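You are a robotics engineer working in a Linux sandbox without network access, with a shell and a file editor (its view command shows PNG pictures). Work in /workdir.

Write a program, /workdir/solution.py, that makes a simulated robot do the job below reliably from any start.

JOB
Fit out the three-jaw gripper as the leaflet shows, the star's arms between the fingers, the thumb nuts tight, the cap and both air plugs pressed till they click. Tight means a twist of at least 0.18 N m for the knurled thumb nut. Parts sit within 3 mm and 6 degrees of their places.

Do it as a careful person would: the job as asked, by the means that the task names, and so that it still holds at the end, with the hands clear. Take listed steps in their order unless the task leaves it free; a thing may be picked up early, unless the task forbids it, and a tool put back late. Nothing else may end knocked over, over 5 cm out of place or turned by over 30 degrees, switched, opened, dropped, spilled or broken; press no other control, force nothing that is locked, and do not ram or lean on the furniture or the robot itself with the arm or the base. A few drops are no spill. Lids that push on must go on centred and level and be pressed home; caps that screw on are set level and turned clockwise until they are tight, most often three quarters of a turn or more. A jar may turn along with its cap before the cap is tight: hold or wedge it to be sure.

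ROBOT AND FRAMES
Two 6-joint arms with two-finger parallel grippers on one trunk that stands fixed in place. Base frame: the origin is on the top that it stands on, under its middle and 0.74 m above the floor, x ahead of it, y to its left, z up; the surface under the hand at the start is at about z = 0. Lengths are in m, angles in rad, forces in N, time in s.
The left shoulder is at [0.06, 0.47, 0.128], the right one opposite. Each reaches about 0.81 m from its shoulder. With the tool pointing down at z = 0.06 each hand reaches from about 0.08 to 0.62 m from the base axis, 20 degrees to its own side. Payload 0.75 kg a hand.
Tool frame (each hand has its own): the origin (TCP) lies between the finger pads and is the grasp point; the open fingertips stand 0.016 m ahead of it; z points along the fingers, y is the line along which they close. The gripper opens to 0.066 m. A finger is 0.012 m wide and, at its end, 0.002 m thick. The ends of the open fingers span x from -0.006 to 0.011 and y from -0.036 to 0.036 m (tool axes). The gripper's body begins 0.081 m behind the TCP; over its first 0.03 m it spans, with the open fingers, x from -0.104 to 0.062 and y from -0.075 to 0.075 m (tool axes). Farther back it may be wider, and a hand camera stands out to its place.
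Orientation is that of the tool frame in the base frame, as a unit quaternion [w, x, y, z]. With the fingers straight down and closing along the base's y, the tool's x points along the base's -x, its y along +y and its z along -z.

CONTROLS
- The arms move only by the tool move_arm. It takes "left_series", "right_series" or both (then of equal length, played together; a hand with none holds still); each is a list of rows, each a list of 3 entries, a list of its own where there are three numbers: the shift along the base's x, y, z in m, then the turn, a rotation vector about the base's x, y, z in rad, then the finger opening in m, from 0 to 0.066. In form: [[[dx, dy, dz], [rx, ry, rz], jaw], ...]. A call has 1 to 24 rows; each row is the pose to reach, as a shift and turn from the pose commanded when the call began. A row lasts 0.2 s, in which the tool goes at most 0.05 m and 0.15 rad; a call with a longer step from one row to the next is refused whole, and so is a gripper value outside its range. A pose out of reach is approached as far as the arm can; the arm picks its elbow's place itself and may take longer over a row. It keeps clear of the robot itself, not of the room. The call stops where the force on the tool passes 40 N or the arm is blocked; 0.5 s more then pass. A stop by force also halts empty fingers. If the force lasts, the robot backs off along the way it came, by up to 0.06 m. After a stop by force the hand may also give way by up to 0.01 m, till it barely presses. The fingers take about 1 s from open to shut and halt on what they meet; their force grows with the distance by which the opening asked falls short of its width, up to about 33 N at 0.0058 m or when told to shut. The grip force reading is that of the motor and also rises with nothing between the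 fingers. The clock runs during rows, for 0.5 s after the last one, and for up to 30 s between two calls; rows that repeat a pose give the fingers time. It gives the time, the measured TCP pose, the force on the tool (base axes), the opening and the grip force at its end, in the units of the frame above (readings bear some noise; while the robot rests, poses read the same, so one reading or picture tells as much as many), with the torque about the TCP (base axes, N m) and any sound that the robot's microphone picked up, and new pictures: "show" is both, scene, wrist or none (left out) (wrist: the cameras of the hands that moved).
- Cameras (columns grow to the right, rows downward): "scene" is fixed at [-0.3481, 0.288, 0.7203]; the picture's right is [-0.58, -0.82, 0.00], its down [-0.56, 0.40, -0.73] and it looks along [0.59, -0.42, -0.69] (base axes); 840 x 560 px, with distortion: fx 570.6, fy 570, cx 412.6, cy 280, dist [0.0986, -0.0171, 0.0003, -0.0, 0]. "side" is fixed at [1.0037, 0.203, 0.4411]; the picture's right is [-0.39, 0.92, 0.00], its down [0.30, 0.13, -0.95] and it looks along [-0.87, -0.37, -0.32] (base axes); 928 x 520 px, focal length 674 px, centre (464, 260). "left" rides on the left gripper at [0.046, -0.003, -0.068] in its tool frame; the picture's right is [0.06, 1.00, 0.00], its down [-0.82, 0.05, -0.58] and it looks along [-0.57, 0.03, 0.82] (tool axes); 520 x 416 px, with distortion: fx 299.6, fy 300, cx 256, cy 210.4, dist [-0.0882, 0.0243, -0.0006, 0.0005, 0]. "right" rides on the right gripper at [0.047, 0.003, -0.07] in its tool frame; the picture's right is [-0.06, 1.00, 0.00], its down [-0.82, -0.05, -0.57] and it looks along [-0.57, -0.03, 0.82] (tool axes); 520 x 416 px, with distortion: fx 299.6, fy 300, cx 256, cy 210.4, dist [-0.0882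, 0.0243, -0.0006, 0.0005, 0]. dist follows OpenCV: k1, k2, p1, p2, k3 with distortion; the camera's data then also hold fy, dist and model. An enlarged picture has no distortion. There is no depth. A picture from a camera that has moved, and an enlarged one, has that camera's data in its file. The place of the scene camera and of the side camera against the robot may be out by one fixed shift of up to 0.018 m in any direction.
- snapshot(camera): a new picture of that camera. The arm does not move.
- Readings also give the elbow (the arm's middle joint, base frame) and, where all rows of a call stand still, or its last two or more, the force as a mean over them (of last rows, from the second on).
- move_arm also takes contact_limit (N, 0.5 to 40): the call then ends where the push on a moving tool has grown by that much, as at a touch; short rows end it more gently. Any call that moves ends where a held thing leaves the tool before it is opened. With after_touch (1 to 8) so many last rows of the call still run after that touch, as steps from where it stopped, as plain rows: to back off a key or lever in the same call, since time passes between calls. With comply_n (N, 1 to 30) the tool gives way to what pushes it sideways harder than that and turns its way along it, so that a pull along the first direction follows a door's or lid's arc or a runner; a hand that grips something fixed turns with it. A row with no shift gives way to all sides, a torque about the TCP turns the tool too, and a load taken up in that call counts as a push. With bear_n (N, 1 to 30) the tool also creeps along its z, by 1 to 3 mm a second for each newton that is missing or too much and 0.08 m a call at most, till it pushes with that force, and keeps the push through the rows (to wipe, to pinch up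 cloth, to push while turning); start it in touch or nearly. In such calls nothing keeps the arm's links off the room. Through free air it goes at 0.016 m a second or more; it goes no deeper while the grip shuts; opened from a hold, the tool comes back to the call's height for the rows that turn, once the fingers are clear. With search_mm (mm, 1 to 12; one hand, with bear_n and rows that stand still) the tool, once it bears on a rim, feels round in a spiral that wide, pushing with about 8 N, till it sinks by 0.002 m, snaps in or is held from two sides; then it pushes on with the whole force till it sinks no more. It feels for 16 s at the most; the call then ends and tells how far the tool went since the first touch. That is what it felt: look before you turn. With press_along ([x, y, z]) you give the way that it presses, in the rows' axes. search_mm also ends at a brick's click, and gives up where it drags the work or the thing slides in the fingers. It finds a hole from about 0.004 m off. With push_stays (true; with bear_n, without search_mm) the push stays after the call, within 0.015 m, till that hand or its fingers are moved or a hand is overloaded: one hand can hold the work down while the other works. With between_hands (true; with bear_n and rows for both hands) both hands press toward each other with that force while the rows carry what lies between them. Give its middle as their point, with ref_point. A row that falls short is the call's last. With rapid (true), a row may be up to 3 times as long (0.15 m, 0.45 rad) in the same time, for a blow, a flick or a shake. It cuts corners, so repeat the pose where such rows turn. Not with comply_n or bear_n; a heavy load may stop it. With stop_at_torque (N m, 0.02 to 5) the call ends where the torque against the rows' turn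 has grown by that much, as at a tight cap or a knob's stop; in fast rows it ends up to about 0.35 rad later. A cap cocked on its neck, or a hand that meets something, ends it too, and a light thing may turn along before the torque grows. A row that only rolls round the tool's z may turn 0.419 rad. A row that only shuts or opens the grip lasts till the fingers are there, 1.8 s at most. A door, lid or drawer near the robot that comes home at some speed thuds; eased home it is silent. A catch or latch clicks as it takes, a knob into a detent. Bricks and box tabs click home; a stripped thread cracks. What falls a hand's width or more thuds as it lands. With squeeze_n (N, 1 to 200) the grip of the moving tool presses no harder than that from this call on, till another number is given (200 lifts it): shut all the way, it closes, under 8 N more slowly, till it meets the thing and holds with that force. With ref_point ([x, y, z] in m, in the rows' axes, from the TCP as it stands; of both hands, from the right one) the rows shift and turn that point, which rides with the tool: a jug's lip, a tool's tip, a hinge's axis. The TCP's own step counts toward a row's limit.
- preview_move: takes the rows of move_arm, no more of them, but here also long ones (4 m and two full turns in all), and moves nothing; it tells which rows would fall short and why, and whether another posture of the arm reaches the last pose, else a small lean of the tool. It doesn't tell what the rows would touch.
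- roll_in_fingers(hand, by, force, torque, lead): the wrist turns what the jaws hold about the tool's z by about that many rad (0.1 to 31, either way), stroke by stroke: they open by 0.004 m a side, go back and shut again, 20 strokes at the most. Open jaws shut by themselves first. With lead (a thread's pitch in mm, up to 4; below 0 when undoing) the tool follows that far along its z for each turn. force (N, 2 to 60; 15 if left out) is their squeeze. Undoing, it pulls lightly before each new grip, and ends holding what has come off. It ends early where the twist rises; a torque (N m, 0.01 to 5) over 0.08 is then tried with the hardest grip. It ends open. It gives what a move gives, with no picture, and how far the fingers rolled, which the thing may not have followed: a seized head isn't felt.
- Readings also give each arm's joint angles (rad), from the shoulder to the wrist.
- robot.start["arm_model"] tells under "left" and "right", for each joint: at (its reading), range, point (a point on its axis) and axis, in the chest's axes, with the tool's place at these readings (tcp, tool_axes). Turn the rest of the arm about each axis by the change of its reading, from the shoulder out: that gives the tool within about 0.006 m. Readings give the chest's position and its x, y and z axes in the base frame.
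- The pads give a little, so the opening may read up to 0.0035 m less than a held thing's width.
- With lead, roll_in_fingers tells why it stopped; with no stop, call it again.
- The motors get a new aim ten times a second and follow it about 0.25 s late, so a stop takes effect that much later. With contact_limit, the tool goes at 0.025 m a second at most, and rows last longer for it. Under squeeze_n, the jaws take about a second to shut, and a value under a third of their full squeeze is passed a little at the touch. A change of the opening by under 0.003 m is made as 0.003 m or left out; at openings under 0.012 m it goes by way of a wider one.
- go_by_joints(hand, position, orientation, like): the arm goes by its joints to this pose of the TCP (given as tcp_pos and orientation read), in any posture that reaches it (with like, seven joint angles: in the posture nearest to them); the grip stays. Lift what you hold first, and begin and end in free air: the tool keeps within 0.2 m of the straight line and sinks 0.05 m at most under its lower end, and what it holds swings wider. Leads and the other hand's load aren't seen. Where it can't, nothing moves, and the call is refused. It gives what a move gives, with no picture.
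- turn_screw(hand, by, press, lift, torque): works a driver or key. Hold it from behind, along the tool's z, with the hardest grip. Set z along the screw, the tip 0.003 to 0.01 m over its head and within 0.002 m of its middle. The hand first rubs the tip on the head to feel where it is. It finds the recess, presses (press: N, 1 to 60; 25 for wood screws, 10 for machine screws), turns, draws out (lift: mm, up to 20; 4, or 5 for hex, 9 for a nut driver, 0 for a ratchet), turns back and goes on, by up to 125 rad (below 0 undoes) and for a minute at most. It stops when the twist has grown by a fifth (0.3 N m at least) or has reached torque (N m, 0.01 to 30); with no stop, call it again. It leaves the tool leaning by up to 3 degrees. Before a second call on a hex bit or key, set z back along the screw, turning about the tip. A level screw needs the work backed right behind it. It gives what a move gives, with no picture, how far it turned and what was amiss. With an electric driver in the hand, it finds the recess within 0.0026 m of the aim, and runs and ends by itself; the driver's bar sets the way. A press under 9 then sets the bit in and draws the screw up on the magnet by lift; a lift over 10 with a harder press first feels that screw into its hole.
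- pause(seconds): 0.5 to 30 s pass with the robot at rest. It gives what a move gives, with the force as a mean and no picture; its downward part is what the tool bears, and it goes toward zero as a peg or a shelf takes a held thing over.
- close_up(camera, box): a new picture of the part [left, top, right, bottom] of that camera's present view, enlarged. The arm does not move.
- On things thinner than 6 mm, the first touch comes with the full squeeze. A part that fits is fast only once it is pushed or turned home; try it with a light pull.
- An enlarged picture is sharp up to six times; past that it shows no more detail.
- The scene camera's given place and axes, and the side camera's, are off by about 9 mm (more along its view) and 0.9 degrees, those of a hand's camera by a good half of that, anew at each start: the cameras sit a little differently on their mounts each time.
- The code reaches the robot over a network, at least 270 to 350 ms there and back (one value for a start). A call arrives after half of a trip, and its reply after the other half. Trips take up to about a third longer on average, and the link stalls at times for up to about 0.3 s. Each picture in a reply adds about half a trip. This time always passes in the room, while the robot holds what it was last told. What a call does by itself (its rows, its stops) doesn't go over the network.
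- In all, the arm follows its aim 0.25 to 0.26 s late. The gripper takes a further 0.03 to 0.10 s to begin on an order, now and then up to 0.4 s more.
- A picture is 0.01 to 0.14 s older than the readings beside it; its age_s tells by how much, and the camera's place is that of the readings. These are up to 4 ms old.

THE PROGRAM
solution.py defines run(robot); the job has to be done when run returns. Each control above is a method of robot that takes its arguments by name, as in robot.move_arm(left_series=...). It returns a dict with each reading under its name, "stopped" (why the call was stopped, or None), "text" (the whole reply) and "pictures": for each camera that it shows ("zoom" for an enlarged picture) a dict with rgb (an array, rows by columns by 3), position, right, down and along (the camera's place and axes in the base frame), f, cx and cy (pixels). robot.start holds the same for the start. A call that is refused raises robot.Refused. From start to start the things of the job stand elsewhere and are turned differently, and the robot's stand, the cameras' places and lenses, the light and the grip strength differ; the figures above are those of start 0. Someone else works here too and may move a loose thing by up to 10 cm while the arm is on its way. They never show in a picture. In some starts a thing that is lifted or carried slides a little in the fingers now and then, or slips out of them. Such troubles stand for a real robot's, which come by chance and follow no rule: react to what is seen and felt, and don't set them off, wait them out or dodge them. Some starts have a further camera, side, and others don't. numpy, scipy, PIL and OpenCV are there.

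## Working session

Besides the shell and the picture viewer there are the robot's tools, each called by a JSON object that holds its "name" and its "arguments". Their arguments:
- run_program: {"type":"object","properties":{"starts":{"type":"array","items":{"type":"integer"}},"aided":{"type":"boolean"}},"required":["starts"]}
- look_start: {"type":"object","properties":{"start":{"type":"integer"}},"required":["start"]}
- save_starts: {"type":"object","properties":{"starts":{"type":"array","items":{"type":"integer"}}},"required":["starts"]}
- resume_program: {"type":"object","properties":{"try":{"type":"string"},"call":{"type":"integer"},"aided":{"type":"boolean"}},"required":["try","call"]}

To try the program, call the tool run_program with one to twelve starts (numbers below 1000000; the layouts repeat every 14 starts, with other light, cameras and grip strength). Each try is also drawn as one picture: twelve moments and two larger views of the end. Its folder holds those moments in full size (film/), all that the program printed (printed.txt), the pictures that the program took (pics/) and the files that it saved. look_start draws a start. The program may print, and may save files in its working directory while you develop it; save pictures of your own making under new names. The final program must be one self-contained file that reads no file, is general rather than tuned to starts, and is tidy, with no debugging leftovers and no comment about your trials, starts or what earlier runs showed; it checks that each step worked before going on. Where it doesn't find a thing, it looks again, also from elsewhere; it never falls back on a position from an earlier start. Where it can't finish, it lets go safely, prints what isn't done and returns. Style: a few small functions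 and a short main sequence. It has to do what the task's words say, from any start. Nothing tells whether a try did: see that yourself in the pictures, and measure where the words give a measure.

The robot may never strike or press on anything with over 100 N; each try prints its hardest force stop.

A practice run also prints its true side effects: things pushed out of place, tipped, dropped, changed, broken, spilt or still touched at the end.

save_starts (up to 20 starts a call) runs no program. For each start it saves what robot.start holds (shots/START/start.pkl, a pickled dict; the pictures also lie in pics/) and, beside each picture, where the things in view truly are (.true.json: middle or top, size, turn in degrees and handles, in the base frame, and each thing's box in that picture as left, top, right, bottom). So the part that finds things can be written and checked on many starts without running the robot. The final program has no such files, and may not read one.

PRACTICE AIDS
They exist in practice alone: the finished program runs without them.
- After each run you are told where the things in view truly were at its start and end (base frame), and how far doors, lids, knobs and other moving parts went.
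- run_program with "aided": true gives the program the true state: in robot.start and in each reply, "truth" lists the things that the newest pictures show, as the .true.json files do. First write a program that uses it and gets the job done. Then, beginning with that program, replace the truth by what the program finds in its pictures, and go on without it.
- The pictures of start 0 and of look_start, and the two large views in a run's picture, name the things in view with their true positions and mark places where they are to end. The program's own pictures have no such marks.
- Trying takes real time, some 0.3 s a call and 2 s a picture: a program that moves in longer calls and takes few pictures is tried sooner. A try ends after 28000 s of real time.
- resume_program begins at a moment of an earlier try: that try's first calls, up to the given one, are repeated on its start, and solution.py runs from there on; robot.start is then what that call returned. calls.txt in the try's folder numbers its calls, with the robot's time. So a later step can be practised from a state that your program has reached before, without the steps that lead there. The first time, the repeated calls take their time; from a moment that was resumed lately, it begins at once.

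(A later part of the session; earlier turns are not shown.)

```bash
cd /workdir; ls; wc -l dev/src/*; cat dev/build.sh; cat dev/src/70_work*
```

```text
dev
pics
runs
shots
solution.py
start0
tmp
  176 dev/src/00_geometry.py
   28 dev/src/10_models.py
   73 dev/src/15_parts.py
  160 dev/src/20_vision.py
  259 dev/src/30_arm.py
   76 dev/src/40_calib.py
  128 dev/src/50_bench.py
   84 dev/src/60_plan.py
  186 dev/src/70_work.py
   68 dev/src/80_screw.py
   43 dev/src/90_main.py
 1281 total
#!/bin/bash
# build.sh [experiment.py] ; build.sh final
cd /workdir
if [ "$1" = final ]; then cat dev/src/*.py > solution.py; else cat dev/src/*.py dev/hooks.py $1 > solution.py; fi
python3 -c "import ast;ast.parse(open('solution.py').read())"
# ---------------------------------------------------------------- handling

def sight(arm, part, guesses, span, doubt, bodies=(), axes=None):
    """A part's pose in the world from a close-up and rough poses, with its match in edges and colour."""
    picture, view = arm.look(apply(guesses[0], part.middle), part.size + 2 * span), inv(arm.camera)
    axes, guesses = view if axes is None else view @ axes, [view @ T for T in guesses]
    tries = [(T, doubt, 1) for T in search(picture, part.model, guesses, grid(axes, span, 1), .8)]
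    return likeliest(arm, picture, part, [(guesses[0], doubt, 1.4), *tries], 2.5, bodies, axes)


def inspect(arm):
    """Finds how the held part sits in the fingers."""
    part, held = arm.held
    if arm.gap < 5:
        raise Failed(f"the {part.name} slipped out")
    guesses = [arm.tool @ placed(PAD, 0, pitch) @ pose(-PAD) @ held for pitch in (0, -12, 12, -25, 25)]
    T, match, _ = sight(arm, part, guesses, 5, (2, 1, 2, 2, 5, 2), axes=arm.tool)
    if match > .25:
        arm.held = part, inv(arm.tool) @ T


def trim(bench, at):
    """Makes the world agree with the chuck as the hand sees it now near a point."""
    arm = bench.arm
    picture = arm.look(at, 110)
    others = bench.fixtures()[2:] + [(part.model, arm.tool @ T) for part, T in filter(None, [arm.held])]
    T, match = fit(picture, CHUCK, inv(arm.camera), (3, 3, 3, .3, .3, .3), 3, arm.covers(others))
    if match > .3:
        arm.base = inv(arm.camera @ T) @ arm.base


def pick(bench, arm, grip, width, thing, T):
    """Takes a thing that was last seen at T."""
    part = thing.part
    bench.use(arm).jaw = width + 16
    arm.travel(T @ grip @ pose((0, 0, -55)))
    bench.loose.remove(thing)
    seen = recognise(bench, part, thing.middle, part.lowest(T), T)
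    if seen is None:
        raise Failed(f"the {part.name} is no longer there")
    now = min((seen.pose @ twin for twin in part.twins), key=lambda now: angle(now, T))
    if angle(now, T) > 15 or norm(seen.middle - thing.middle) > 15:
        bench.loose.append(seen)
        return False
    tool = now @ grip
    bench.vain.append(tool)
    arm.close_in(tool)
    if arm.tool[2, 3] > tool[2, 3] + 3.5:
        raise Failed(f"the fingers met something beside the {part.name}")
    arm.ease()
    arm.grip(0)
    if not -4.5 < arm.gap - width < 3.5:
        raise Failed(f"the fingers did not close well on the {part.name}")
    bench.vain.clear()
    arm.held = part, inv(arm.tool) @ now
    arm.rise(40)
    inspect(arm)
    return True


def let_go(arm):
    """Opens the fingers a little and leaves upward."""
    arm.ease()
    arm.held = None
    arm.grip(min(arm.gap + 18, OPEN))
    arm.rise(45)


def set_down(bench, target):
    """Puts the held part on the table."""
    arm = bench.arm
    part, tool = arm.held[0], target @ inv(arm.held[1])
    arm.travel(raised(tool, 25))
    inspect(arm)
    tool = target @ inv(arm.held[1])
    arm.move(raised(tool, 6), step=6)
    arm.settle(raised(tool, -2), 1.5)
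    bench.loose.append(Thing(part, arm.tool @ arm.held[1]))
    let_go(arm)


def steer(arm, goal, sink, slack):
    """A step down that also draws the held part to within slack of the upright line through its goal."""
    T = arm.tool @ arm.held[1]
    miss = twist(goal, T)
    shift = .6 * miss[:2] * max(1 - slack / (norm(miss[:2]) + 1e-6), 0)
    arm.move(pose(T[:3, 3] + (*shift, -sink), .6 * miss[3:]) @ pose(-T[:3, 3]) @ arm.tool)


def lower(arm, goal):
    """Brings the held part down into its place. Tells whether it got there, and clicked if it has to."""
    part, waits = arm.held[0], 0
    for _ in range(50):
        at = (arm.tool @ arm.held[1])[:3, 3]
        over, home = at[2] - part.entry, at[2] < goal[2, 3] + (5 if part.push else 2.5)
        if part.push and arm.clicked:
            return True
        if arm.push > ((part.push or 8) if home else TOUCH):
            return home and not part.push
        if arm.gap < 5:
            break
        wait = 0 < over < 5 and norm(at[:2] - goal[:2, 3]) > .6 and waits < 8
        waits += wait
        steer(arm, goal, .3 if wait else 5 if over > 10 else 2.5 if over > -3 else 3.5, .6 * (over < -3))
    return False


def insert(bench, goal):
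    """Fits the held part to the chuck, and lets go of it."""
    arm, part = bench.arm, bench.arm.held[0]
    mouth, arm.clicked = np.r_[goal[:2, 3], part.entry], False
    arm.travel(raised(goal, part.entry + 38 - goal[2, 3]) @ inv(arm.held[1]))
    arm.move(raised(goal, part.entry + 22 - goal[2, 3]) @ inv(arm.held[1]))
    for aside in (0, 0, 0, 1, -1) * 2:
        inspect(arm)
        trim(bench, mouth)
        if lower(arm, pose(arm.tool[:3, 0] * (aside, aside, 0)) @ goal):
            return let_go(arm)
        arm.ease()
        arm.rise(part.entry + 18 - (arm.tool @ arm.held[1])[2, 3])
    raise Failed(f"the {part.name} does not go in")


def seated(bench, part, goal, travel=0):
    """Looks whether a part sits at its goal, or up to travel mm lower. Sitting badly, it is loose."""
    guesses = [raised(goal, -drop) for drop in range(0, travel + 1, 3)]
    T, match, colour = sight(bench.arm, part, guesses, 4, (3, 3, 4, 3, 3, 5), bench.fixtures())
    there = match > .42 or match > .2 and colour > .25
    bench.loose = [thing for thing in bench.loose if norm(thing.pose[:3, 3] - goal[:3, 3]) > 18]
    turned = lean(T) if len(part.twins) > 3 else min(angle(T @ twin, goal) for twin in part.twins)
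    askew = match > .4 and (norm(T[:2, 3] - goal[:2, 3]) > 3.5 or T[2, 3] > goal[2, 3] + 3.5 or turned > 5)
    if there and (not bench.arm.clicked if part.push else askew):
        bench.loose.append(Thing(part, T))
        return False
    return there


def overlook(bench):
    """Takes the hand to where its camera sees the whole chuck."""
    arm = bench.arm
    arm.jaw = OPEN
    arm.travel(placed((20, 0, 0), arm.outward((0, 0))) @ down((-10, 0, 215), 0))
    arm.reset()
    trim(bench, (0, 0, 90))


def free_hand(bench):
    """After a failure: puts down what the hand holds, and forgets what may have been disturbed."""
    arm = bench.arm
    if arm.held and arm.gap > 5:
        part, held = arm.held
        for rest in part.rests:
            places = [(T, obstacles(bench), None) for T in free_places(bench, part, rest)]
            for _, target, _ in choices(arm, places, inv(held), round(arm.gap))[:1]:
                return set_down(bench, target)
    arm.held = None
    if arm.tool[2, 3] < TRAVEL - 30:
        let_go(arm)


def bring(bench, part, goal):
    """One go at a step: fits a part, or moves it to where that can be done. Tells whether it is fitted."""
    if not bench.loose_ones(part):
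        survey(bench, part)
    things = bench.loose_ones(part)
    if not things:
        raise Failed(f"no {part.name} was found")
    way = plan(bench, things, [goal @ twin for twin in part.twins])
    if way:
        if not pick(bench, *way[:-1]):
            return False
        insert(bench, way[-1])
        if not seated(bench, part, goal):
            raise Failed(f"the {part.name} does not sit well")
        return True
    for rest in part.rests:
        way = plan(bench, things, free_places(bench, part, rest))
        if way:
            if pick(bench, *way[:-1]):
                set_down(bench, way[-1])
            return False
    bench.loose = [thing for thing in bench.loose if thing not in things]
    bench.vain.clear()
    raise Failed(f"no hand can take the {part.name}")
```

```bash
cd /workdir; cat dev/src/30_arm*; cat dev/src/90_main*; cat dev/e34.py
```

```text
# ---------------------------------------------------------------- arms

JOINTS = [0, 1, 3, 4, 5, 6]
MARGINS = np.array([.1, .1, .3, 1.8, .03, .15])     # how far plans keep the joints from their ends
OPEN, TRAVEL, BERTH = 66, 190, 150      # widest opening, height for travel, berth given to the trunk
TOUCH = 12                              # an upward force that friction alone does not explain


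class Arm:
    """One arm, with what it has learnt about the errors of its readings."""

    def __init__(self, robot, side):
        self.robot, self.side, self.reply = robot, side, robot.start
        model, chest = robot.start["arm_model"][side], np.array(robot.start["chest position"])
        self.pivots = (np.array(model["point"])[JOINTS] + chest) * 1000
        self.axes, self.rest, self.limits = (np.array(model[k])[JOINTS] for k in ("axis", "at", "range"))
        self.rest_tool = framed(model["tcp"] + chest, model["tool_axes"])
        self.wide = Picture(robot.start["pictures"][side])
        self.eye = self.read_eye = inv(self.read) @ self.wide.read      # the camera in the tool frame
        self.base = self.mean_base = np.eye(4)                          # the base in the world frame
        self.aim, self.jaw = self.read, OPEN                            # what was last commanded
        self.offsets, self.clicked = np.zeros(6), False
        self.table = None                                               # the table's colour to its camera
        self.held = None                                                # (part, pose in the tool frame)

    def reading(self, name):
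        return np.array(self.reply[f"{self.side}_{name}"])

    @property
    def read(self):
        """The tool's pose in the base frame, as read."""
        turn = Rotation.from_quat(np.roll(self.reading("orientation"), -1)).as_rotvec()
        return pose(self.reading("tcp_pos") * 1000, turn)

    @property
    def joints(self):
        """The joint readings, made finer by the reading of the tool's pose."""
        joints = self.reading("joint angles")[JOINTS]
        T, J = self.forward(joints)
        return joints + np.linalg.solve(J, twist(self.read, T))

    @property
    def wrist(self):
        """How far the last joint has rolled the tool about its z."""
        return -self.joints[5] * np.sign(self.axes[5, 2])

    @property
    def gap(self):
        return self.reading("finger_gap") * 1000

    @property
    def push(self):
        return self.reading("contact_force")[2]

    @property
    def tool(self):
        """The tool's true pose in the world."""
        return self.base @ self.error(self.joints, self.offsets) @ self.read

    @property
    def camera(self):
        return self.tool @ self.eye

    @property
    def shoulder(self):
        return apply(self.base, self.pivots[1])

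    def forward(self, joints):
        """The tool's pose in the base frame at these joint angles, and its Jacobian."""
        T, pivots, axes = np.eye(4), [], []
        for pivot, axis, turn in zip(self.pivots, self.axes, joints - self.rest):
            pivots.append(apply(T, pivot))
            axes.append(T[:3, :3] @ axis)
            T = T @ pose(pivot, axis * turn)
            T[:3, 3] -= T[:3, :3] @ pivot
        T = T @ self.rest_tool
        return T, np.c_[np.cross(axes, T[:3, 3] - pivots), axes].T

    def error(self, joints, offsets):
        return self.forward(joints + offsets)[0] @ inv(self.forward(joints)[0])

    def solve(self, goal, margin=1):
        """The joint readings that bring the tool to a pose in the world, or None if none do well."""
        goal, joints = inv(self.base) @ goal, self.rest.copy()
        joints[5] += np.radians(heading((inv(goal) @ self.rest_tool)[:, 0])) * np.sign(self.axes[5, 2])
        for _ in range(25):
            T, J = self.forward(joints)
            step = np.linalg.solve(J, twist(goal, T))
            joints += step / max(1, abs(step).max() / .3)
            if abs(step).max() < 1e-3:
                joints = (joints - self.offsets + np.pi) % (2 * np.pi) - np.pi
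                room = np.minimum(joints - self.limits[:, 0], self.limits[:, 1] - joints)
                return joints if (room > margin * MARGINS).all() else None
        return None

    def call(self, control, **arguments):
        try:
            reply = getattr(self.robot, control)(**arguments)
        except self.robot.Refused as refusal:
            raise Failed(f"the {self.side} arm refused: {refusal}") from None
        if control != "preview_move":
            self.reply = {**self.reply, **reply}
            self.clicked |= bool(re.search("heard:.*(snap|click)", reply["text"]))
        return reply

    def series(self, aims):
        """The argument that takes the tool through these poses of the base frame, a row each."""
        steps = [twist(T, self.aim) for T in aims]
        return {f"{self.side}_series": [[(step[:3] / 1000).tolist(), step[3:].tolist(), self.jaw / 1000]
                                        for step in steps]}

    def follow(self, aims, rows=24, **options):
        """Commands poses of the base frame, so many to a call. Tells why it stopped, if it did."""
        for first in range(0, len(aims), rows):
            some = aims[first:first + rows]
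            reply = self.call("move_arm", **self.series(some), **options)
            self.aim = self.read if reply["stopped"] or "out of reach" in reply["text"] else some[-1]
            if reply["stopped"]:
                return reply["stopped"]
        return None

    def reset(self):
        """In free air, commands the pose that is read, after which the command is known exactly."""
        aim = self.read
        self.call("go_by_joints", hand=self.side, position=self.reading("tcp_pos").tolist(),
                  orientation=self.reading("orientation").tolist(), like=self.reading("joint angles").tolist())
        self.aim = aim

    def path(self, goals, step, lead=0, fade=False):
        """The poses to command for straight lines through goals in the world.

        The joints lag behind their commands. That lag is kept up, unless it is to fade on the way;
        lead is added to it.
        """
        joints, read = self.joints, self.read
        lag = np.linalg.solve(self.forward(joints)[1], twist(self.aim, read))
        rest = inv(self.error(joints, lag) @ read) @ self.aim
        way = [(joints, read[:3, 3])]
        for goal in goals:
            (joints, at), end = way[-1], self.solve(goal, .3)
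            if end is None:
                raise Failed(f"the {self.side} arm cannot reach {goal[:3, 3].round()}")
            shift = self.forward(end)[0][:3, 3] - at
            n = int(max(norm(shift) / step, abs(end - joints).sum() / .12)) + 1
            way += [(joints + t * (end - joints), at + t * shift) for t in np.arange(1, n + 1) / n]
        aims = []
        for k, (joints, at) in enumerate(way[1:], 2):
            T = self.forward(joints + lag * (1 - fade * k / len(way)) + lead)[0]
            aims.append(pose(at - self.forward(joints)[0][:3, 3]) @ T @ rest)
        return aims

    def move(self, *goals, step=35, lead=0, fade=False):
        stopped = self.follow(self.path(goals, step, lead, fade))
        if stopped:
            raise Failed(f"the {self.side} arm {stopped}")

    def route(self, goal):
        """The stops on a way to a pose from above, over the chuck and well round the trunk."""
        def clear(T):
            away = T[:2, 3] - self.base[:2, 3]
            return pose((*away * max(BERTH / norm(away) - 1, 0), 0)) @ T

        height = max(TRAVEL, self.tool[2, 3], goal[2, 3])
        first, last = (raised(T, height - T[2, 3]) for T in (self.tool, goal))
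        ends = [self.solve(clear(T)) for T in (first, last)]
        halfway = self.base @ self.forward(np.mean([self.joints if end is None else end for end in ends], 0))[0]
        halfway[:3, 3] = (clear(first) + clear(last))[:3, 3] / 2
        stops = [first, clear(first), clear(halfway), clear(last), last]
        if norm(first[:2, 3] - last[:2, 3]) < 30 and angle(first, last) < 30:
            stops = [first, last]
        return [T for T in map(self.within_reach, stops) if T is not None] + [goal]

    def within_reach(self, T):
        """A pose, drawn toward the shoulder if the arm needs that, or None."""
        inward = placed(yaw=self.outward(T[:3, 3]))[:3, 0]
        tries = (pose(-inward * back) @ T for back in range(0, 160, 20))
        return next((T for T in tries if self.solve(T) is not None), None)

    def travel(self, goal):
        self.move(*self.route(goal), fade=True)

    def clear_rows(self, aims):
        """Through how many of these commands the robot would go without falling short."""
        short = aims and re.search(r"short: rows? (\d+)", self.call("preview_move", **self.series(aims))["text"])
        return int(short[1]) - 1 if short else len(aims)

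    def allows(self, goal):
        """Whether the robot, which keeps clear of itself, would go to a pose."""
        aims = self.path(self.route(goal), 100, fade=True)
        aims = aims[::-(len(aims) // 12 + 1)][::-1]
        return self.clear_rows(aims) == len(aims)

    def settle(self, goal, within, tries=6):
        """Corrects the tool's pose until it is this near to a goal, or it bears on something."""
        for _ in range(tries):
            tool = self.tool
            miss = twist(goal, tool)
            near = norm(miss[:2]) < within and -1.5 * within < miss[2] < 3 and norm(miss[3:]) < .02
            if near or self.push > TOUCH:
                return
            shift = .7 * miss[:3] * (1, 1, not 0 < miss[2] < 3)
            self.move(pose(tool[:3, 3] + shift, .7 * miss[3:]) @ pose(-tool[:3, 3]) @ tool, step=4)

    def close_in(self, goal):
        """Brings the tool along its z to a pose, unless it meets something."""
        self.move(goal @ pose((0, 0, -24)))
        self.settle(goal @ pose((0, 0, -24)), 2.2, 3)
        if self.push < TOUCH:
            self.move(goal @ pose((0, 0, -5)), step=6)
            self.settle(goal, 1.2)

    def ease(self):
        """Takes the push off whatever the hand bears on."""
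        for _ in range(4):
            if self.push > 6:
                self.follow([pose(self.reading("contact_force") / (5, 5, 1.7)) @ self.aim])

    def rise(self, height):
        """Lifts straight up. The joints that stick as they turn back are given a start."""
        self.move(raised(self.tool, height), step=6, lead=(0, -.025, -.011, 0, .003, 0))

    def roll(self, turn, step, **options):
        """Turns the tool about its z by the wrist alone. Tells why it stopped, if it did."""
        n = int(abs(turn) / step) + 1
        aims = [self.aim @ pose(turn=(0, 0, turn * k / n)) for k in range(1, n + 1)]
        return self.follow(aims, min(int(3 / step), 24), **options)

    def grip(self, opening):
        self.jaw = opening
        self.follow([self.aim])

    def look(self, at=None, span=None):
        """A picture from the hand: the whole view, or enlarged to span mm round a point in the world."""
        if at is None:
            return Picture(self.call("snapshot", camera=self.side)["pictures"][self.side])
        at = apply(inv(self.camera), at)
        half = np.clip(span * self.wide.focal[0] / at[2] / self.wide.size[1], .17, 1) * self.wide.size / 2
        middle = np.clip(self.wide.project(at), half, self.wide.size - half)
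        window = np.r_[middle - half, middle + half].astype(int).tolist()
        return Picture(self.call("close_up", camera=self.side, box=window)["pictures"]["zoom"])

    def covers(self, others=()):
        """The fingers and other (model, pose) pairs that may hide things, in the camera's frame."""
        view = inv(self.camera)
        return [(fingers(round(self.gap - 1)), inv(self.eye))] + [(model, view @ T) for model, T in others]

    def outward(self, at):
        """The heading from the shoulder to a point."""
        return heading(np.subtract(at[:2], self.shoulder[:2]))

    def around(self, swing, out, height, pitch=0):
        """A pose of the tool, swing degrees from straight ahead toward the other arm."""
        yaw = -swing * np.sign(self.pivots[1, 1])
        return self.base @ placed((*self.pivots[1, :2], 0), yaw) @ down((out, 0, height), 0, pitch)

    def park(self):
        self.travel(self.around(25, 230, 230))


# ---------------------------------------------------------------- the job

def do_step(bench, part, goal):
    """Fits one part, with several goes at it."""
    travel, there, failure = THREAD * (part is NUT), False, None
    final = raised(goal, -travel)
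    for _ in range(10):
        try:
            if failure:
                print(f"Trying again: {failure}.")
                free_hand(bench)
                overlook(bench)
                there, failure = seated(bench, part, goal, travel), None
            there = there or bring(bench, part, goal)
            if there and travel:
                screw(bench, final)
                if not seated(bench, part, final):
                    raise Failed("the nut is not down on its finger")
            if there:
                return bench.fitted.append(Thing(part, final))
        except Failed as error:
            failure = error
    raise Failed(f"the {part.name} could not be fitted")


def run(robot):
    left, right = Arm(robot, "left"), Arm(robot, "right")
    bench, todo = None, list(STEPS)
    try:
        right.park()
        calibrate(left, None)
        left.park()
        calibrate(right, left)
        bench = Bench((left, right))
        while todo:
            do_step(bench, *todo[0])
            del todo[0]
    except Failed as failure:
        print(f"Stopped: {failure}. Not fitted: {', '.join(part.name for part, _ in todo)}.")
    if bench:
        with suppress(Failed):
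            free_hand(bench)
            bench.arm.park()

def tr(arm,tag):
    r=arm.call("snapshot",camera=arm.side)
    out('PRINT TRUTH',tag,[(t['centre'],t.get('tilt'),t.get('foot_top_z')) for t in (r.get('truth') or []) if 'air plug' in t['name']])
def straight(arm,most):
    for _ in range(25):
        F=arm.reading('contact_force')
        if arm.clicked or F[2]>most: break
        if arm.follow([pose((*(F[:2]/14),-2.5))@arm.aim]): break
    return arm.clicked
_k=[0]
def press(arm,goal):
    _k[0]+=1; b=_B[0]
    tr(arm,'contact')
    if _k[0]==1:
        out('PRINT MODE top'); let_go(arm); sight(arm,PLUG,[goal],4,(3,3,4,3,3,5),b.fixtures()); tr(arm,'released')
        tool=arm.tool; arm.grip(0); tool[:3,3]=goal[:3,3]+(0,0,34)-tool[:3,:3]@(3.5,0,16)
        arm.move(raised(tool,10),step=6); arm.settle(raised(tool,3),1); arm.move(raised(tool,-3),step=3)
        r=straight(arm,37); tr(arm,'pressed'); out('LOWER plug',r); arm.ease(); arm.rise(45); arm.grip(40); sight(arm,PLUG,[goal],4,(3,3,4,3,3,5),b.fixtures())
    else:
        out('PRINT MODE hard'); r=straight(arm,36.5); tr(arm,'pressed')
        for d in (10,20,30):
            if arm.clicked: break
            straight(arm,30); arm.follow([raised(arm.aim,-d)]*3); out('PRINT shove',d,arm.clicked,arm.reply['stopped'])
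        out('LOWER plug',arm.clicked); let_go(arm); sight(arm,PLUG,[goal],4,(3,3,4,3,3,5),b.fixtures())
    raise StopIteration
def lower(arm, goal):
    part, waits = arm.held[0], 0
    for _ in range(50):
        at = (arm.tool @ arm.held[1])[:3, 3]
        over, home = at[2] - part.entry, at[2] < goal[2, 3] + (5 if part.push else 2.5)
        if arm.push > (8 if home else TOUCH):
            return home and press(arm,goal)
        wait = 0 < over < 5 and norm(at[:2] - goal[:2, 3]) > .6 and waits < 8
        waits += wait
        steer(arm, goal, .3 if wait else 5 if over > 10 else 2.5 if over > -3 else 3.5, .6 * (over < -3))
    return False
STEPS[:]=STEPS[-2:]
_do0=do_step
def do_step(b,p,g):
    try: _do0(b,p,g)
    except StopIteration: b.fitted.append(Thing(p,g))
def print(*a,**k):
    if 'file' in k: return _print(*a,**k)
    out('PRINT',*a)
```

```bash
cd /workdir; cat dev/src/00_geometry*; cat dev/src/10_models* dev/src/15_parts*
```

```text
"""Fits out the three-jaw gripper (here called the chuck, to tell it from the robot's hands).

Lengths are in mm. The world frame is the chuck's: its origin is on the table under the post, and
x points at the air ports. Things are found by fitting models of their edges to the hand cameras'
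pictures, and each arm learns the error of its readings by looking at the chuck.
"""
import re
from contextlib import suppress
from functools import lru_cache

import cv2
import numpy as np
from numpy.linalg import inv, norm
from scipy.optimize import least_squares
from scipy.spatial import ConvexHull
from scipy.spatial.transform import Rotation


class Failed(Exception):
    """A step did not work."""


# ---------------------------------------------------------------- poses and shapes

def pose(at=(0, 0, 0), turn=(0, 0, 0)):
    """The 4 x 4 pose with this place and rotation vector."""
    T = np.eye(4)
    T[:3, :3], T[:3, 3] = cv2.Rodrigues(np.array(turn, float))[0], at
    return T


def placed(at=(0, 0, 0), yaw=0, pitch=0):
    """The pose at a place, turned about z and then about its own y, in degrees."""
    return pose(at, (0, 0, np.radians(yaw))) @ pose(turn=(0, np.radians(pitch), 0))


def framed(at, axes):
    """The pose at a place in m with these three axes."""
    u, _, v = np.linalg.svd(np.transpose(axes))
    T = pose(np.multiply(at, 1000))
    T[:3, :3] = u @ v
    return T


def apply(T, points):
    return np.asarray(points, float) @ T[:3, :3].T + T[:3, 3]


def unit(vectors):
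    return vectors / (norm(vectors, axis=-1, keepdims=True) + 1e-9)


def rotvec(T):
    return Rotation.from_matrix(T[:3, :3]).as_rotvec()


def twist(T, origin):
    """The shift and the rotation vector that lead from one pose to another."""
    return np.r_[T[:3, 3] - origin[:3, 3], rotvec(T @ inv(origin))]


def angle(T, origin):
    return np.degrees(norm(twist(T, origin)[3:]))


def raised(T, height):
    return pose((0, 0, height)) @ T


def heading(vector):
    return np.degrees(np.arctan2(vector[1], vector[0]))


def lean(T):
    """How many degrees the z axis of a pose is off the vertical."""
    return np.degrees(np.arccos(np.clip(T[2, 2], -1, 1)))


def line(a, b, n):
    """n samples of a straight edge, each a point and a direction."""
    a, step = np.array(a, float), np.subtract(b, a)
    return np.c_[a + np.outer((np.arange(n) + .5) / n, step), np.tile(step / norm(step), (n, 1))]


def circle(x, y, z, r, n):
    a = np.arange(n) * 2 * np.pi / n
    return np.c_[x + r * np.cos(a), y + r * np.sin(a), z + 0 * a, -np.sin(a), np.cos(a), 0 * a]


class Solid:
    """A convex body with sampled edges. Without corners it is edges only and hides nothing."""

    def __init__(self, corners=(), edges=(), barrel=None):
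        self.corners, self.edges, self.barrel = np.reshape(corners, (-1, 3)), list(edges), barrel
        self.planes = np.array([[0, 0, 0, 1e3]])
        if len(corners):
            self.planes = np.unique(ConvexHull(corners).equations.round(6), axis=0)

    def seen_from(self, eye):
        """Its edges, with the outline of a round side as seen from a point."""
        if not self.barrel:
            return self.edges
        x, y, r, z0, z1, n = self.barrel
        away = eye[:2] - (x, y)
        sides = np.radians(heading(away)) + np.arccos(r / max(norm(away), r)) * np.array([1, -1])
        return self.edges + [line((*at, z0), (*at, z1), n) for at in zip(x + r * np.cos(sides), y + r * np.sin(sides))]

    def outside(self, points):
        """How far each point lies outside each face."""
        return points @ self.planes[:, :3].T + self.planes[:, 3]

    def hides(self, points, eye):
        a, b = self.outside(points) + .08, self.outside(eye) + .08
        t = a / (a - b + 1e-12)
        return np.where(b <= a, t, 0).max(1) < np.minimum(np.where(b > a, t, 1).min(1), 1)


def box(x0, x1, y, z0, z1, yaw=0, n=(24, 14, 6)):
    c = apply(placed(yaw=yaw), [(a, b, z) for a in (x0, x1) for b in (-y, y) for z in (z0, z1)])
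    return Solid(c, [line(c[i], c[i + k], m) for k, m in zip((4, 2, 1), n)
                     for i in range(8) if not i & k])


def rod(r, z0, z1, out=0, yaw=0, n=48):
    x, y, _ = apply(placed(yaw=yaw), (out, 0, 0))
    corners = np.concatenate([circle(x, y, z, r, 20)[:, :3] for z in (z0, z1)])
    return Solid(corners, [circle(x, y, z, r, n) for z in (z0, z1)], (x, y, r, z0, z1, n // 3))


class Tube(Solid):
    """An open round wall with rounded rims, which is how a wound spring looks."""

    def __init__(self, r, wire, z0, z1):
        hull = rod(r + wire, z0, z1)
        super().__init__(hull.corners, barrel=hull.barrel)
        self.r, self.wire, self.ends = r, wire, (z0, z1)

    def seen_from(self, eye):
        at, along = np.hsplit(np.concatenate([circle(0, 0, z, self.r, 30) for z in self.ends]), 2)
        aside = self.wire * unit(np.cross(along, at - eye))
        return super().seen_from(eye) + [np.c_[at + aside, along], np.c_[at - aside, along]]

    def hides(self, points, eye):
        rays = (eye - points) / (norm((eye - points)[:, :2], axis=1, keepdims=True) + 1e-9)
        nearest = -(rays * points)[:, :2].sum(1)
        chord = np.sqrt(np.maximum(nearest ** 2 + self.r ** 2 - norm(points[:, :2], axis=1) ** 2, 0))
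        crossings = np.array([nearest - chord, nearest + chord])
        z = points[:, 2] + crossings * rays[:, 2]
        return ((chord > 0) & (crossings > 0) & (z > self.ends[0]) & (z < self.ends[1])).any(0)


def ring(r, z, out=0, yaw=0, n=48):
    x, y, _ = apply(placed(yaw=yaw), (out, 0, 0))
    return Solid(edges=[circle(x, y, z, r, n)])


def hidden(model, points, eye):
    return np.any([solid.hides(points, eye) for solid in model], axis=0)


def edges(model, eye):
    return np.concatenate([edge for solid in model for edge in solid.seen_from(eye)])


def cloud(model):
    return edges(model, np.array([0, 0, 1e3]))[:, :3]


def seen_edges(model, T, covers=()):
    """The edges that a camera sees of a model at T, behind (model, pose) pairs that may cover it."""
    found = edges(model, inv(T)[:3, 3])
    for cover, at in [(model, T), *covers]:
        found = found[~hidden(cover, apply(inv(at) @ T, found[:, :3]), inv(at)[:3, 3])]
    return found


# ---------------------------------------------------------------- the things of the job

JAWS, PORTS = (60, 180, 300), (-14.74, 14.74)
STUD, PORT = 69, 78.6
CHUCK = [box(-85, 85, 85, 0, 10, n=(20, 20, 1)), box(50, 89, 34, 44.6, 74.8),
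         rod(61.5, 37.6, 81.4, n=120), ring(60.5, 82.4, n=120),
         rod(5, 82.4, 113.8, n=24), rod(3.5, 113.8, 122, n=24)]
for jaw in JAWS:
    CHUCK += [box(26.7, 82.6, 12.35, 68.3, 90, jaw, (36, 20, 6)),
              rod(3, 90, 112, STUD, jaw, 18), rod(2.9, 90, 100.7, 50, jaw, 12),
              ring(3.6, 82.7, 50, jaw + 46, 12), ring(3.6, 82.7, 50, jaw + 74, 12)]
for port in PORTS:
    CHUCK += [ring(8.55, 74.8, PORT, port, 32), ring(3.95, 74.8, PORT, port, 24)]


@lru_cache
def fingers(gap):
    """The hand's two fingers in its tool frame, with the edges that its camera sees."""
    both = []
    for side in (1, -1):
        c = np.array([(x, side * (gap / 2 - .1 + y), 16 - back) for back in (0, 25, 70)
                      for x in (8.5 + .173 * back, -1.5 - .356 * back)
                      for y in (.1 * back, 1.6 + .504 * back)])
        both.append(Solid(c, [line(c[0], c[2], 20), line(c[0], c[1], 6),
                              line(c[2], c[6], 30), line(c[1], c[5], 30)]))
    return both


HAND = [box(-34, 34, 75, -111, -81), box(30, 60, 13, -95, -64), box(-104, 34, 26, -200, -84)]
PAD = np.array([3.5, 0, 11])        # the point of the tool that is brought to a part's pinch
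TRUNK = [rod(48, 0, 50, -15), box(-50, 15, 32, 50, 105),
         Solid(np.r_[circle(-20, 0, 100, 20, 12), circle(-125, 0, 480, 20, 12)][:, :3],
               [line(p[:3], p[:3] + (-105, 0, 380), 50) for p in circle(-20, 0, 100, 20, 12)])]


def down(at, yaw, pitch=0):
    """The pose of a tool that points down, with its camera looking along the heading yaw."""
    return placed(at, yaw, 180 + pitch)


class Part:
    """A kind of part. Its frame has its origin under the hole or stem that it is fitted by.

    turns: how many turns about its z leave it alike
    pinches: the places where fingertips can take it, each with the tool's heading and the width
    rests: the ways in which it can lie on the table, as (roll, pitch) in degrees, upright first
    entry: the height of its origin as it first meets the chuck
    push: the force within which it has to click, if it does
    """

    def __init__(self, name, colour, model, turns, pinches, rests, entry, push=None):
        self.name, self.colour, self.model = name, colour, model
        self.rests, self.entry, self.push = rests, entry, push
        self.twins = [placed(yaw=yaw) for yaw in range(0, 360, 360 // turns)]
        self.grips = [(down(at, yaw, pitch) @ pose(-PAD), width)
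                      for at, yaw, width in pinches for pitch in range(-180, 180, 10)]
        self.leanings = [(0, pitch) for pitch in (35, 55, 110, 130, 150) if turns > 3 and pitch < rests[-1][1]]
        self.points = cloud(model)
        self.middle = self.points.mean(0)
        self.size = 2 * norm(self.points - self.middle, axis=1).max()

    def lowest(self, T):
        return apply(T, self.points)[:, 2].min()

    def lying(self, rest, yaw):
        """Its pose as it rests on the table with its middle over the origin."""
        T = placed(yaw=yaw) @ pose(turn=np.radians([*rest, 0])) @ pose(-self.middle)
        return raised(T, -self.lowest(T))


SPRING = Part("spring", "green", [Tube(8.35, 1.1, 1.4, 16.6)],
              24, [((0, 0, 9.5), 0, 19)], [(0, 0), (0, 90)], 123)
STAR = Part("star", "yellow",
            [rod(14, 0, 12), ring(6, 12)] + [box(10, 47.4, 6.2, .5, 11.5, jaw + 60) for jaw in JAWS],
            3, [((26, 0, 8), yaw, 13) for yaw in (0, 180)], [(0, 0)], 123)
CAP = Part("cap", "red", [rod(9, 0, 12.1), ring(7, 14.1), ring(3.8, 0, n=24)],
           24, [((0, 0, 8), 0, 18)], [(0, 0), (0, 90), (0, 180)], 123, 28)
FINGER = Part("finger", "black",
              [box(-38.8, 11.9, 10.95, 0, 11.9), box(-37.4, -27.4, 10.9, 11.9, 29.8),
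               box(-38.9, -37.4, 9, 13.8, 28.8, n=(1, 14, 6)),
               ring(3.6, 11.9, 0, n=24), ring(3.6, 11.9, -19, n=24)],
              1, [((-12, 0, 8), yaw, 22) for yaw in (0, 180)],
              [(0, 0), (0, -90), (90, 0), (-90, 0), (0, 155)], 113)
FINGER.grips += [(down((-33, 0, 22), yaw, pitch) @ pose(-PAD), 11.5)    # for one that lies on its side
                 for yaw in (90, 270) for pitch in (-50, -40, 40, 50)]
NUT = Part("nut", "other",
           [rod(7.4, 0, 19.2, n=24), rod(13.1, 19.2, 29.1, n=24), ring(12, 30), ring(3.27, 30, n=24)],
           24, [((0, 0, 24), 0, 26)], [(0, 0), (0, 90), (0, 74), (0, 180)], 113)
PLUG = Part("plug", "cyan", [rod(4, 0, 16, n=24), rod(8, 16, 19), rod(6.9, 19, 31, n=24), rod(8, 31, 34)],
            24, [((0, 0, 26), 0, 15)], [(0, 0), (0, 90), (0, 180)], 74.8, 34)

for kind, length in ((CAP, 14), (NUT, 30), (PLUG, 34)):                 # end to end, for one that is hemmed in
    kind.grips.append((pose((0, 0, length / 2), (np.pi / 2, 0, 0)) @ down((0, 0, 0), 0) @ pose(-PAD), length))

THREAD = 6      # how far a nut is screwed down, at 1 mm a turn
STEPS = [(SPRING, pose((0, 0, 82.4))), (STAR, pose((0, 0, 100.4))), (CAP, pose((0, 0, 112.4))),
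         *[(FINGER, placed(yaw=jaw) @ pose((STUD, 0, 90))) for jaw in JAWS],
         *[(NUT, placed(yaw=jaw) @ pose((STUD, 0, 102 + THREAD))) for jaw in JAWS],
         *[(PLUG, placed(yaw=port) @ pose((PORT, 0, 58.8))) for port in PORTS]]
```

```bash
cd /workdir; cat dev/src/50_bench* dev/src/60_plan* dev/src/80_screw*
```

```text
# ---------------------------------------------------------------- finding the parts

NEAR, FAR = np.array([-225, -560]), np.array([345, 560])    # the table in front of the leaflet
CELLS = np.moveaxis(np.mgrid[NEAR[0]:FAR[0]:4, NEAR[1]:FAR[1]:4, 6:7][..., 0], 0, -1).astype(float)
VIEWS = [[(80, 230), (50, 230), (65, 140)], [(65, 360), (100, 300), (30, 360), (110, 150), (10, 170)]]


class Thing:
    """A part that lies somewhere."""

    def __init__(self, part, T):
        self.part, self.pose = part, T
        self.middle, self.body = apply(T, part.middle), (part.model, T)


class Bench:
    """What is known of the table, and which arm works over it."""

    def __init__(self, arms):
        self.arms, self.arm = arms, arms[-1]
        left, right = (arm.shoulder for arm in arms)
        middle = np.mean([arm.pivots[1] for arm in arms], 0)
        self.base = placed((left + right) / 2, heading(left - right) - 90) @ pose(-middle)
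        self.loose, self.fitted = [], []
        self.vain = []                                      # poses at which a hand failed to grip
        self.ground = np.full(CELLS.shape[:2], np.nan)      # how high each cell seems to be covered

    def use(self, arm):
        if arm is not self.arm:
            self.arm.park()
        self.arm, arm.base = arm, arm.mean_base
        return arm

    def fixtures(self):
        return [(CHUCK, np.eye(4)), (TRUNK, self.base)] + [thing.body for thing in self.fitted]

    def loose_ones(self, part):
        return [thing for thing in self.loose if thing.part is part]

    def missing(self, part):
        known = [thing.part for thing in self.loose + self.fitted]
        return [kind for kind, _ in STEPS].count(part) > known.count(part)


def likeliest(arm, picture, part, tries, reach, bodies, axes):
    """Fits a part from several (guess, doubt, favour) tries, with poses in the camera's frame.

    Gives the likeliest pose in the world, how well its edges match, and from 0 to 1 how much more
    of the part's colour lies within its outline than round it.
    """
    coloured, covers, found = picture.colours(arm.table)[part.colour], arm.covers(bodies), []
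    for guess, doubt, favour in tries:
        T, match = fit(picture, part.model, guess, doubt, reach, covers, axes)
        body = picture.outline([(part.model, T)], np.eye(4))
        border = grown(body, int(4 * picture.focal[0] / norm(T[:3, 3]))) & ~body
        colour = max(np.subtract(*((coloured & area).sum() / (area.sum() + 1) for area in (body, border))), 0)
        T = arm.camera @ T
        likely = favour * match * (colour + .4) ** 2 / (1 + (min(part.lowest(T), 0) / 10) ** 2)
        found.append(((T, match, colour), likely))
    return best(found)[0]


def recognise(bench, part, at, floor, expected=None):
    """The part near a point, from a close-up, whichever way it lies on a floor that high, or None."""
    arm, tries = bench.arm, []
    picture, view = arm.look(at, part.size + 40), inv(arm.camera)
    level, leaning = (8, 8, 8, .03, .03, 8), (8, 8, 8, 15, 15, 8)
    for rests, favour in ((part.rests[:1], 1.1), (part.rests[1:], .9), (part.leanings, None)):
        guesses = [view @ pose((at[0], at[1], floor)) @ part.lying(rest, yaw) for rest in rests
                   for yaw in range(0, 360 // (1 if rest[1] % 180 else len(part.twins)), 10)]
        found = search(picture, part.model, guesses, grid(view, 24, 2), 2, 3) if rests else []
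        tries += [(T, level, favour) for T in found if favour] + [(T, leaning, .75) for T in found]
    if expected is not None:
        for T in search(picture, part.model, [view @ expected], grid(view, 14, 1), 1):
            tries += [(T, level, 1.15), (T, leaning, .8)]
    T, match, colour = likeliest(arm, picture, part, tries, 5, bench.fixtures(), view)
    if match < .2 or match * (colour + .3 * (expected is not None)) < .17:
        return None
    ray = T[:3, 3] - arm.camera[:3, 3]
    return Thing(part, pose(ray / ray[2] * max(-part.lowest(T), 0)) @ T)


def scan(bench):
    """Takes a wide picture, looks closely at what may be missing parts, and maps the ground."""
    arm = bench.arm
    picture, view = arm.look(), inv(arm.camera)
    spots, areas = picture.ground(arm.camera, 18)
    table = ((spots[..., :2] > NEAR) & (spots[..., :2] < FAR)).all(-1) & (areas < 3)
    free = table & ~picture.outline(bench.fixtures(), view)
    shades = picture.rgb[free]
    arm.table = np.median(shades[shades[:, 1] > np.percentile(shades[:, 1], 90) / 2], 0)
    masks = picture.colours(arm.table)
    rim = grown(np.pad(~np.ones(picture.size[::-1] - 2, bool), 1, constant_values=True), 1)
    for blob in blobs(masks["black"] & ~picture.outline(bench.fixtures(), view)):
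        if (blob & rim).any():
            rim = rim | grown(blob, 2)
    rim |= picture.outline(arm.covers(), np.eye(4))
    free &= ~picture.outline([thing.body for thing in bench.loose], view)
    for part in (STAR, SPRING, CAP, PLUG, FINGER, NUT):
        for blob in blobs(grown(masks[part.colour], 1) & free & ~rim)[:8]:
            while bench.missing(part) and .04 < areas[blob & free].sum() / part.size ** 2 < 3:
                if (grown(blob, 1) & rim).any():
                    break
                thing = recognise(bench, part, spots[blob & free].mean(0), 6)
                if not thing or any(norm(thing.middle - other.middle) < 12 for other in bench.loose):
                    break
                bench.loose.append(thing)
                free &= ~picture.outline([thing.body], view)
    heights = np.where(masks["table"], 0, np.where(masks["other"], 20, 9)).astype(np.float32)
    heights[~free | rim] = np.nan
    cells = apply(view, CELLS)
    seen = cv2.remap(heights, picture.project(cells).astype(np.float32), None, cv2.INTER_NEAREST,
                     borderValue=np.nan)
    np.copyto(bench.ground, seen, where=np.isfinite(seen) & (cells[..., 2] > 0))


def survey(bench, wanted):
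    """Looks over the table, from more and more places, until there is a part of the wanted kind."""
    for views in VIEWS:
        for arm in sorted(bench.arms, key=lambda arm: arm is not bench.arm):
            for swing, out in views:
                if bench.loose_ones(wanted) and (views is not VIEWS[0] or bench.fitted):
                    return
                bench.use(arm).jaw = OPEN
                arm.travel(arm.around(swing, out, 305))
                scan(bench)


# ---------------------------------------------------------------- planning

def obstacles(bench, skip=None):
    """Points that the hand must not meet, points that it had better keep away from, and vain poses."""
    covered = bench.ground > 0
    hard = [apply(T, cloud(model)) for model, T in bench.fixtures()]
    soft = [apply(thing.pose, thing.part.points) for thing in bench.loose if thing is not skip]
    ground = np.c_[CELLS[covered][:, :2], bench.ground[covered]]
    return np.concatenate(hard), np.concatenate([ground, *soft]), bench.vain


def room(solids, tool, points):
    """How far the solids of a hand stay from these points, up to 30 mm."""
    local = apply(inv(tool), points)
    local = local[(abs(local) < (135, 105, 230)).all(1) & (local[:, 2] < 46)]
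    return min(solid.outside(local).max(1).min(initial=30) for solid in solids)


def effort(arm, tool, width, hard, soft, vain):
    """What speaks against holding something that wide at a pose: infinite where it cannot be done."""
    tilt, solids = 180 - lean(tool), fingers(width + 10) + HAND
    corners = apply(tool, np.concatenate([solid.corners for solid in solids]))
    tried = any(norm(T[:3, 3] - tool[:3, 3]) < 12 and angle(T, tool) < 25 for T in vain)
    if tilt > 52 or corners[:, 2].min() < .5 or tried:
        return np.inf
    clear = room(solids, tool, hard)
    joints = arm.solve(tool) if clear > 1 else None
    if joints is None or arm.solve(raised(tool, 70)) is None:
        return np.inf
    crowded = min(clear, room(solids, tool, soft))
    leaflet = max(0, (NEAR[0] + 30 - corners[:, 2] / 2 - corners[:, 0]).max())
    reach = norm(apply(tool, (0, 0, -200)) - arm.shoulder)
    return ((tilt / 20) ** 2 + abs(joints[5]) * .7 + (reach / 540) ** 12 + (200 / reach) ** 6
            + 30 / (max(crowded, 0) + 2) + 3 * max(-crowded, 0) + leaflet / 8)


def choices(arm, places, grip, width):
    """The (pose, obstacles, thing) places at which a grip can be held, each after its effort, best first."""
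    rated = [(effort(arm, T @ grip, width, *around), T, thing) for T, around, thing in places]
    return sorted((one for one in rated if one[0] < np.inf), key=lambda one: one[0])


def plan(bench, things, targets):
    """The best way to bring one of some like things to one of the targets, or None.

    Gives the arm, the grip, its width, the thing, the pose by which it is taken and the target.
    """
    part, ways = things[0].part, []
    sources = [(thing.pose @ twin, around, thing) for thing in things
               for around in [obstacles(bench, thing)] for twin in part.twins]
    around = obstacles(bench)
    for arm in bench.arms:
        for grip, width in part.grips:
            takes = choices(arm, sources, grip, width)
            puts = takes and choices(arm, [(T, around, None) for T in targets], grip, width)
            ways.append((arm, grip, width, takes, puts))
    for _ in range(40):
        ways = [way for way in ways if way[3] and way[4]]
        if not ways:
            break
        arm, grip, width, takes, puts = min(ways, key=lambda way: way[3][0][0] + way[4][0][0])
        refused = next((some for some in (puts, takes) if not bench.use(arm).allows(some[0][1] @ grip)), None)
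        if refused is None:
            return arm, grip, width, takes[0][2], takes[0][1], puts[0][1]
        del refused[0]
    return None


def free_places(bench, part, rest):
    """Poses in which a part can be put down on bare table, as near to both arms as may be."""
    bare = 4 * cv2.distanceTransform(np.pad(bench.ground == 0, 1).astype(np.uint8), cv2.DIST_L2, 3)[1:-1, 1:-1]
    spots, places = CELLS[bare > part.size / 2 + 18] * (1, 1, 0), []
    for thing in bench.loose:
        spots = spots[norm(spots - thing.middle, axis=1) > (part.size + thing.part.size) / 2 + 25]
    for _ in range(4):
        if not len(spots):
            break
        spot = spots[np.max([norm(spots - arm.shoulder, axis=1) for arm in bench.arms], 0).argmin()]
        places += [pose(spot) @ part.lying(rest, yaw) @ twin for yaw in range(0, 360, 20)
                   for twin in part.twins[::6 if rest[1] % 180 else 24]]
        spots = spots[norm(spots - spot, axis=1) > 80]
    return places


# ---------------------------------------------------------------- screwing

ENOUGH, AMPLE = .23, .36    # readings of the wrist's torque, friction included, for a tight nut
ASTRIDE = 37                # the opening with which the fingers go round a nut


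def take_stand(bench, nut):
    """Brings a hand down round a nut. Gives its pose there, and how far it can roll back and forth."""
    around, at = obstacles(bench), nut[:3, 3] + (0, 0, 32)
    stands = [(effort(arm, T, 26, *around), arm, T) for arm in bench.arms
              for T in [down(at, yaw) for yaw in range(0, 360, 15)]]
    for cost, arm, tool in sorted(stands, key=lambda one: one[0])[:16]:
        if cost < np.inf and bench.use(arm).allows(tool):
            break
    else:
        raise Failed("no hand can reach the nut")
    arm.jaw = ASTRIDE
    arm.travel(raised(tool, 44))
    arm.reset()
    trim(bench, nut[:3, 3])
    arm.close_in(tool)
    ends = []
    for way in (-1, 1):
        turns = [pose(turn=(0, 0, turn)) for turn in way * np.arange(.2, 3.3, .2)
                 if abs(arm.wrist + turn) < 3.05]
        free = [effort(arm, tool @ turn, 26, *around) < np.inf for turn in turns] + [False]
        clear = min(free.index(False), arm.clear_rows([arm.aim @ turn for turn in turns]))
        ends.append(way * .2 * (clear - 1))
    if ends[1] - ends[0] < .5:
        raise Failed("there is no room to turn the nut")
    return tool, ends


def tighten(arm):
    """Turns the held nut on in a few small steps. Gives the most torque that was read."""
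    peak = 0
    for _ in range(4):
        arm.roll(.035, 1)
        peak = max(peak, arm.reading("wrist_torque")[2])
        if peak > AMPLE:
            break
    return peak


def screw(bench, nut):
    """Screws down a nut that rests on its stud, stroke by stroke, until it is tight at this pose."""
    tool, (back, forth) = take_stand(bench, nut)
    arm, turned, stopped, wanted = bench.arm, 0, None, AMPLE - .05
    first, last = arm.wrist + back, arm.wrist + forth
    while turned < (THREAD + 3) * 2 * np.pi:
        arm.roll(first - arm.wrist, .4)
        arm.settle(tool @ pose(turn=(0, 0, back)), 1.2, 4)
        arm.grip(0)
        if not 20 < arm.gap < 29:
            raise Failed("the nut is not on its stud")
        if not stopped:
            stopped = arm.roll(last - arm.wrist, .15, stop_at_torque=.2)
            if stopped and "torque" not in stopped:
                raise Failed(f"the {arm.side} arm {stopped}")
        elif tighten(arm) > wanted:
            return let_go(arm)
        else:
            stopped, wanted = None, max(wanted - .02, ENOUGH)
        turned += max(arm.wrist - first, .5)
        arm.grip(ASTRIDE)
    raise Failed("the nut does not become tight")
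```

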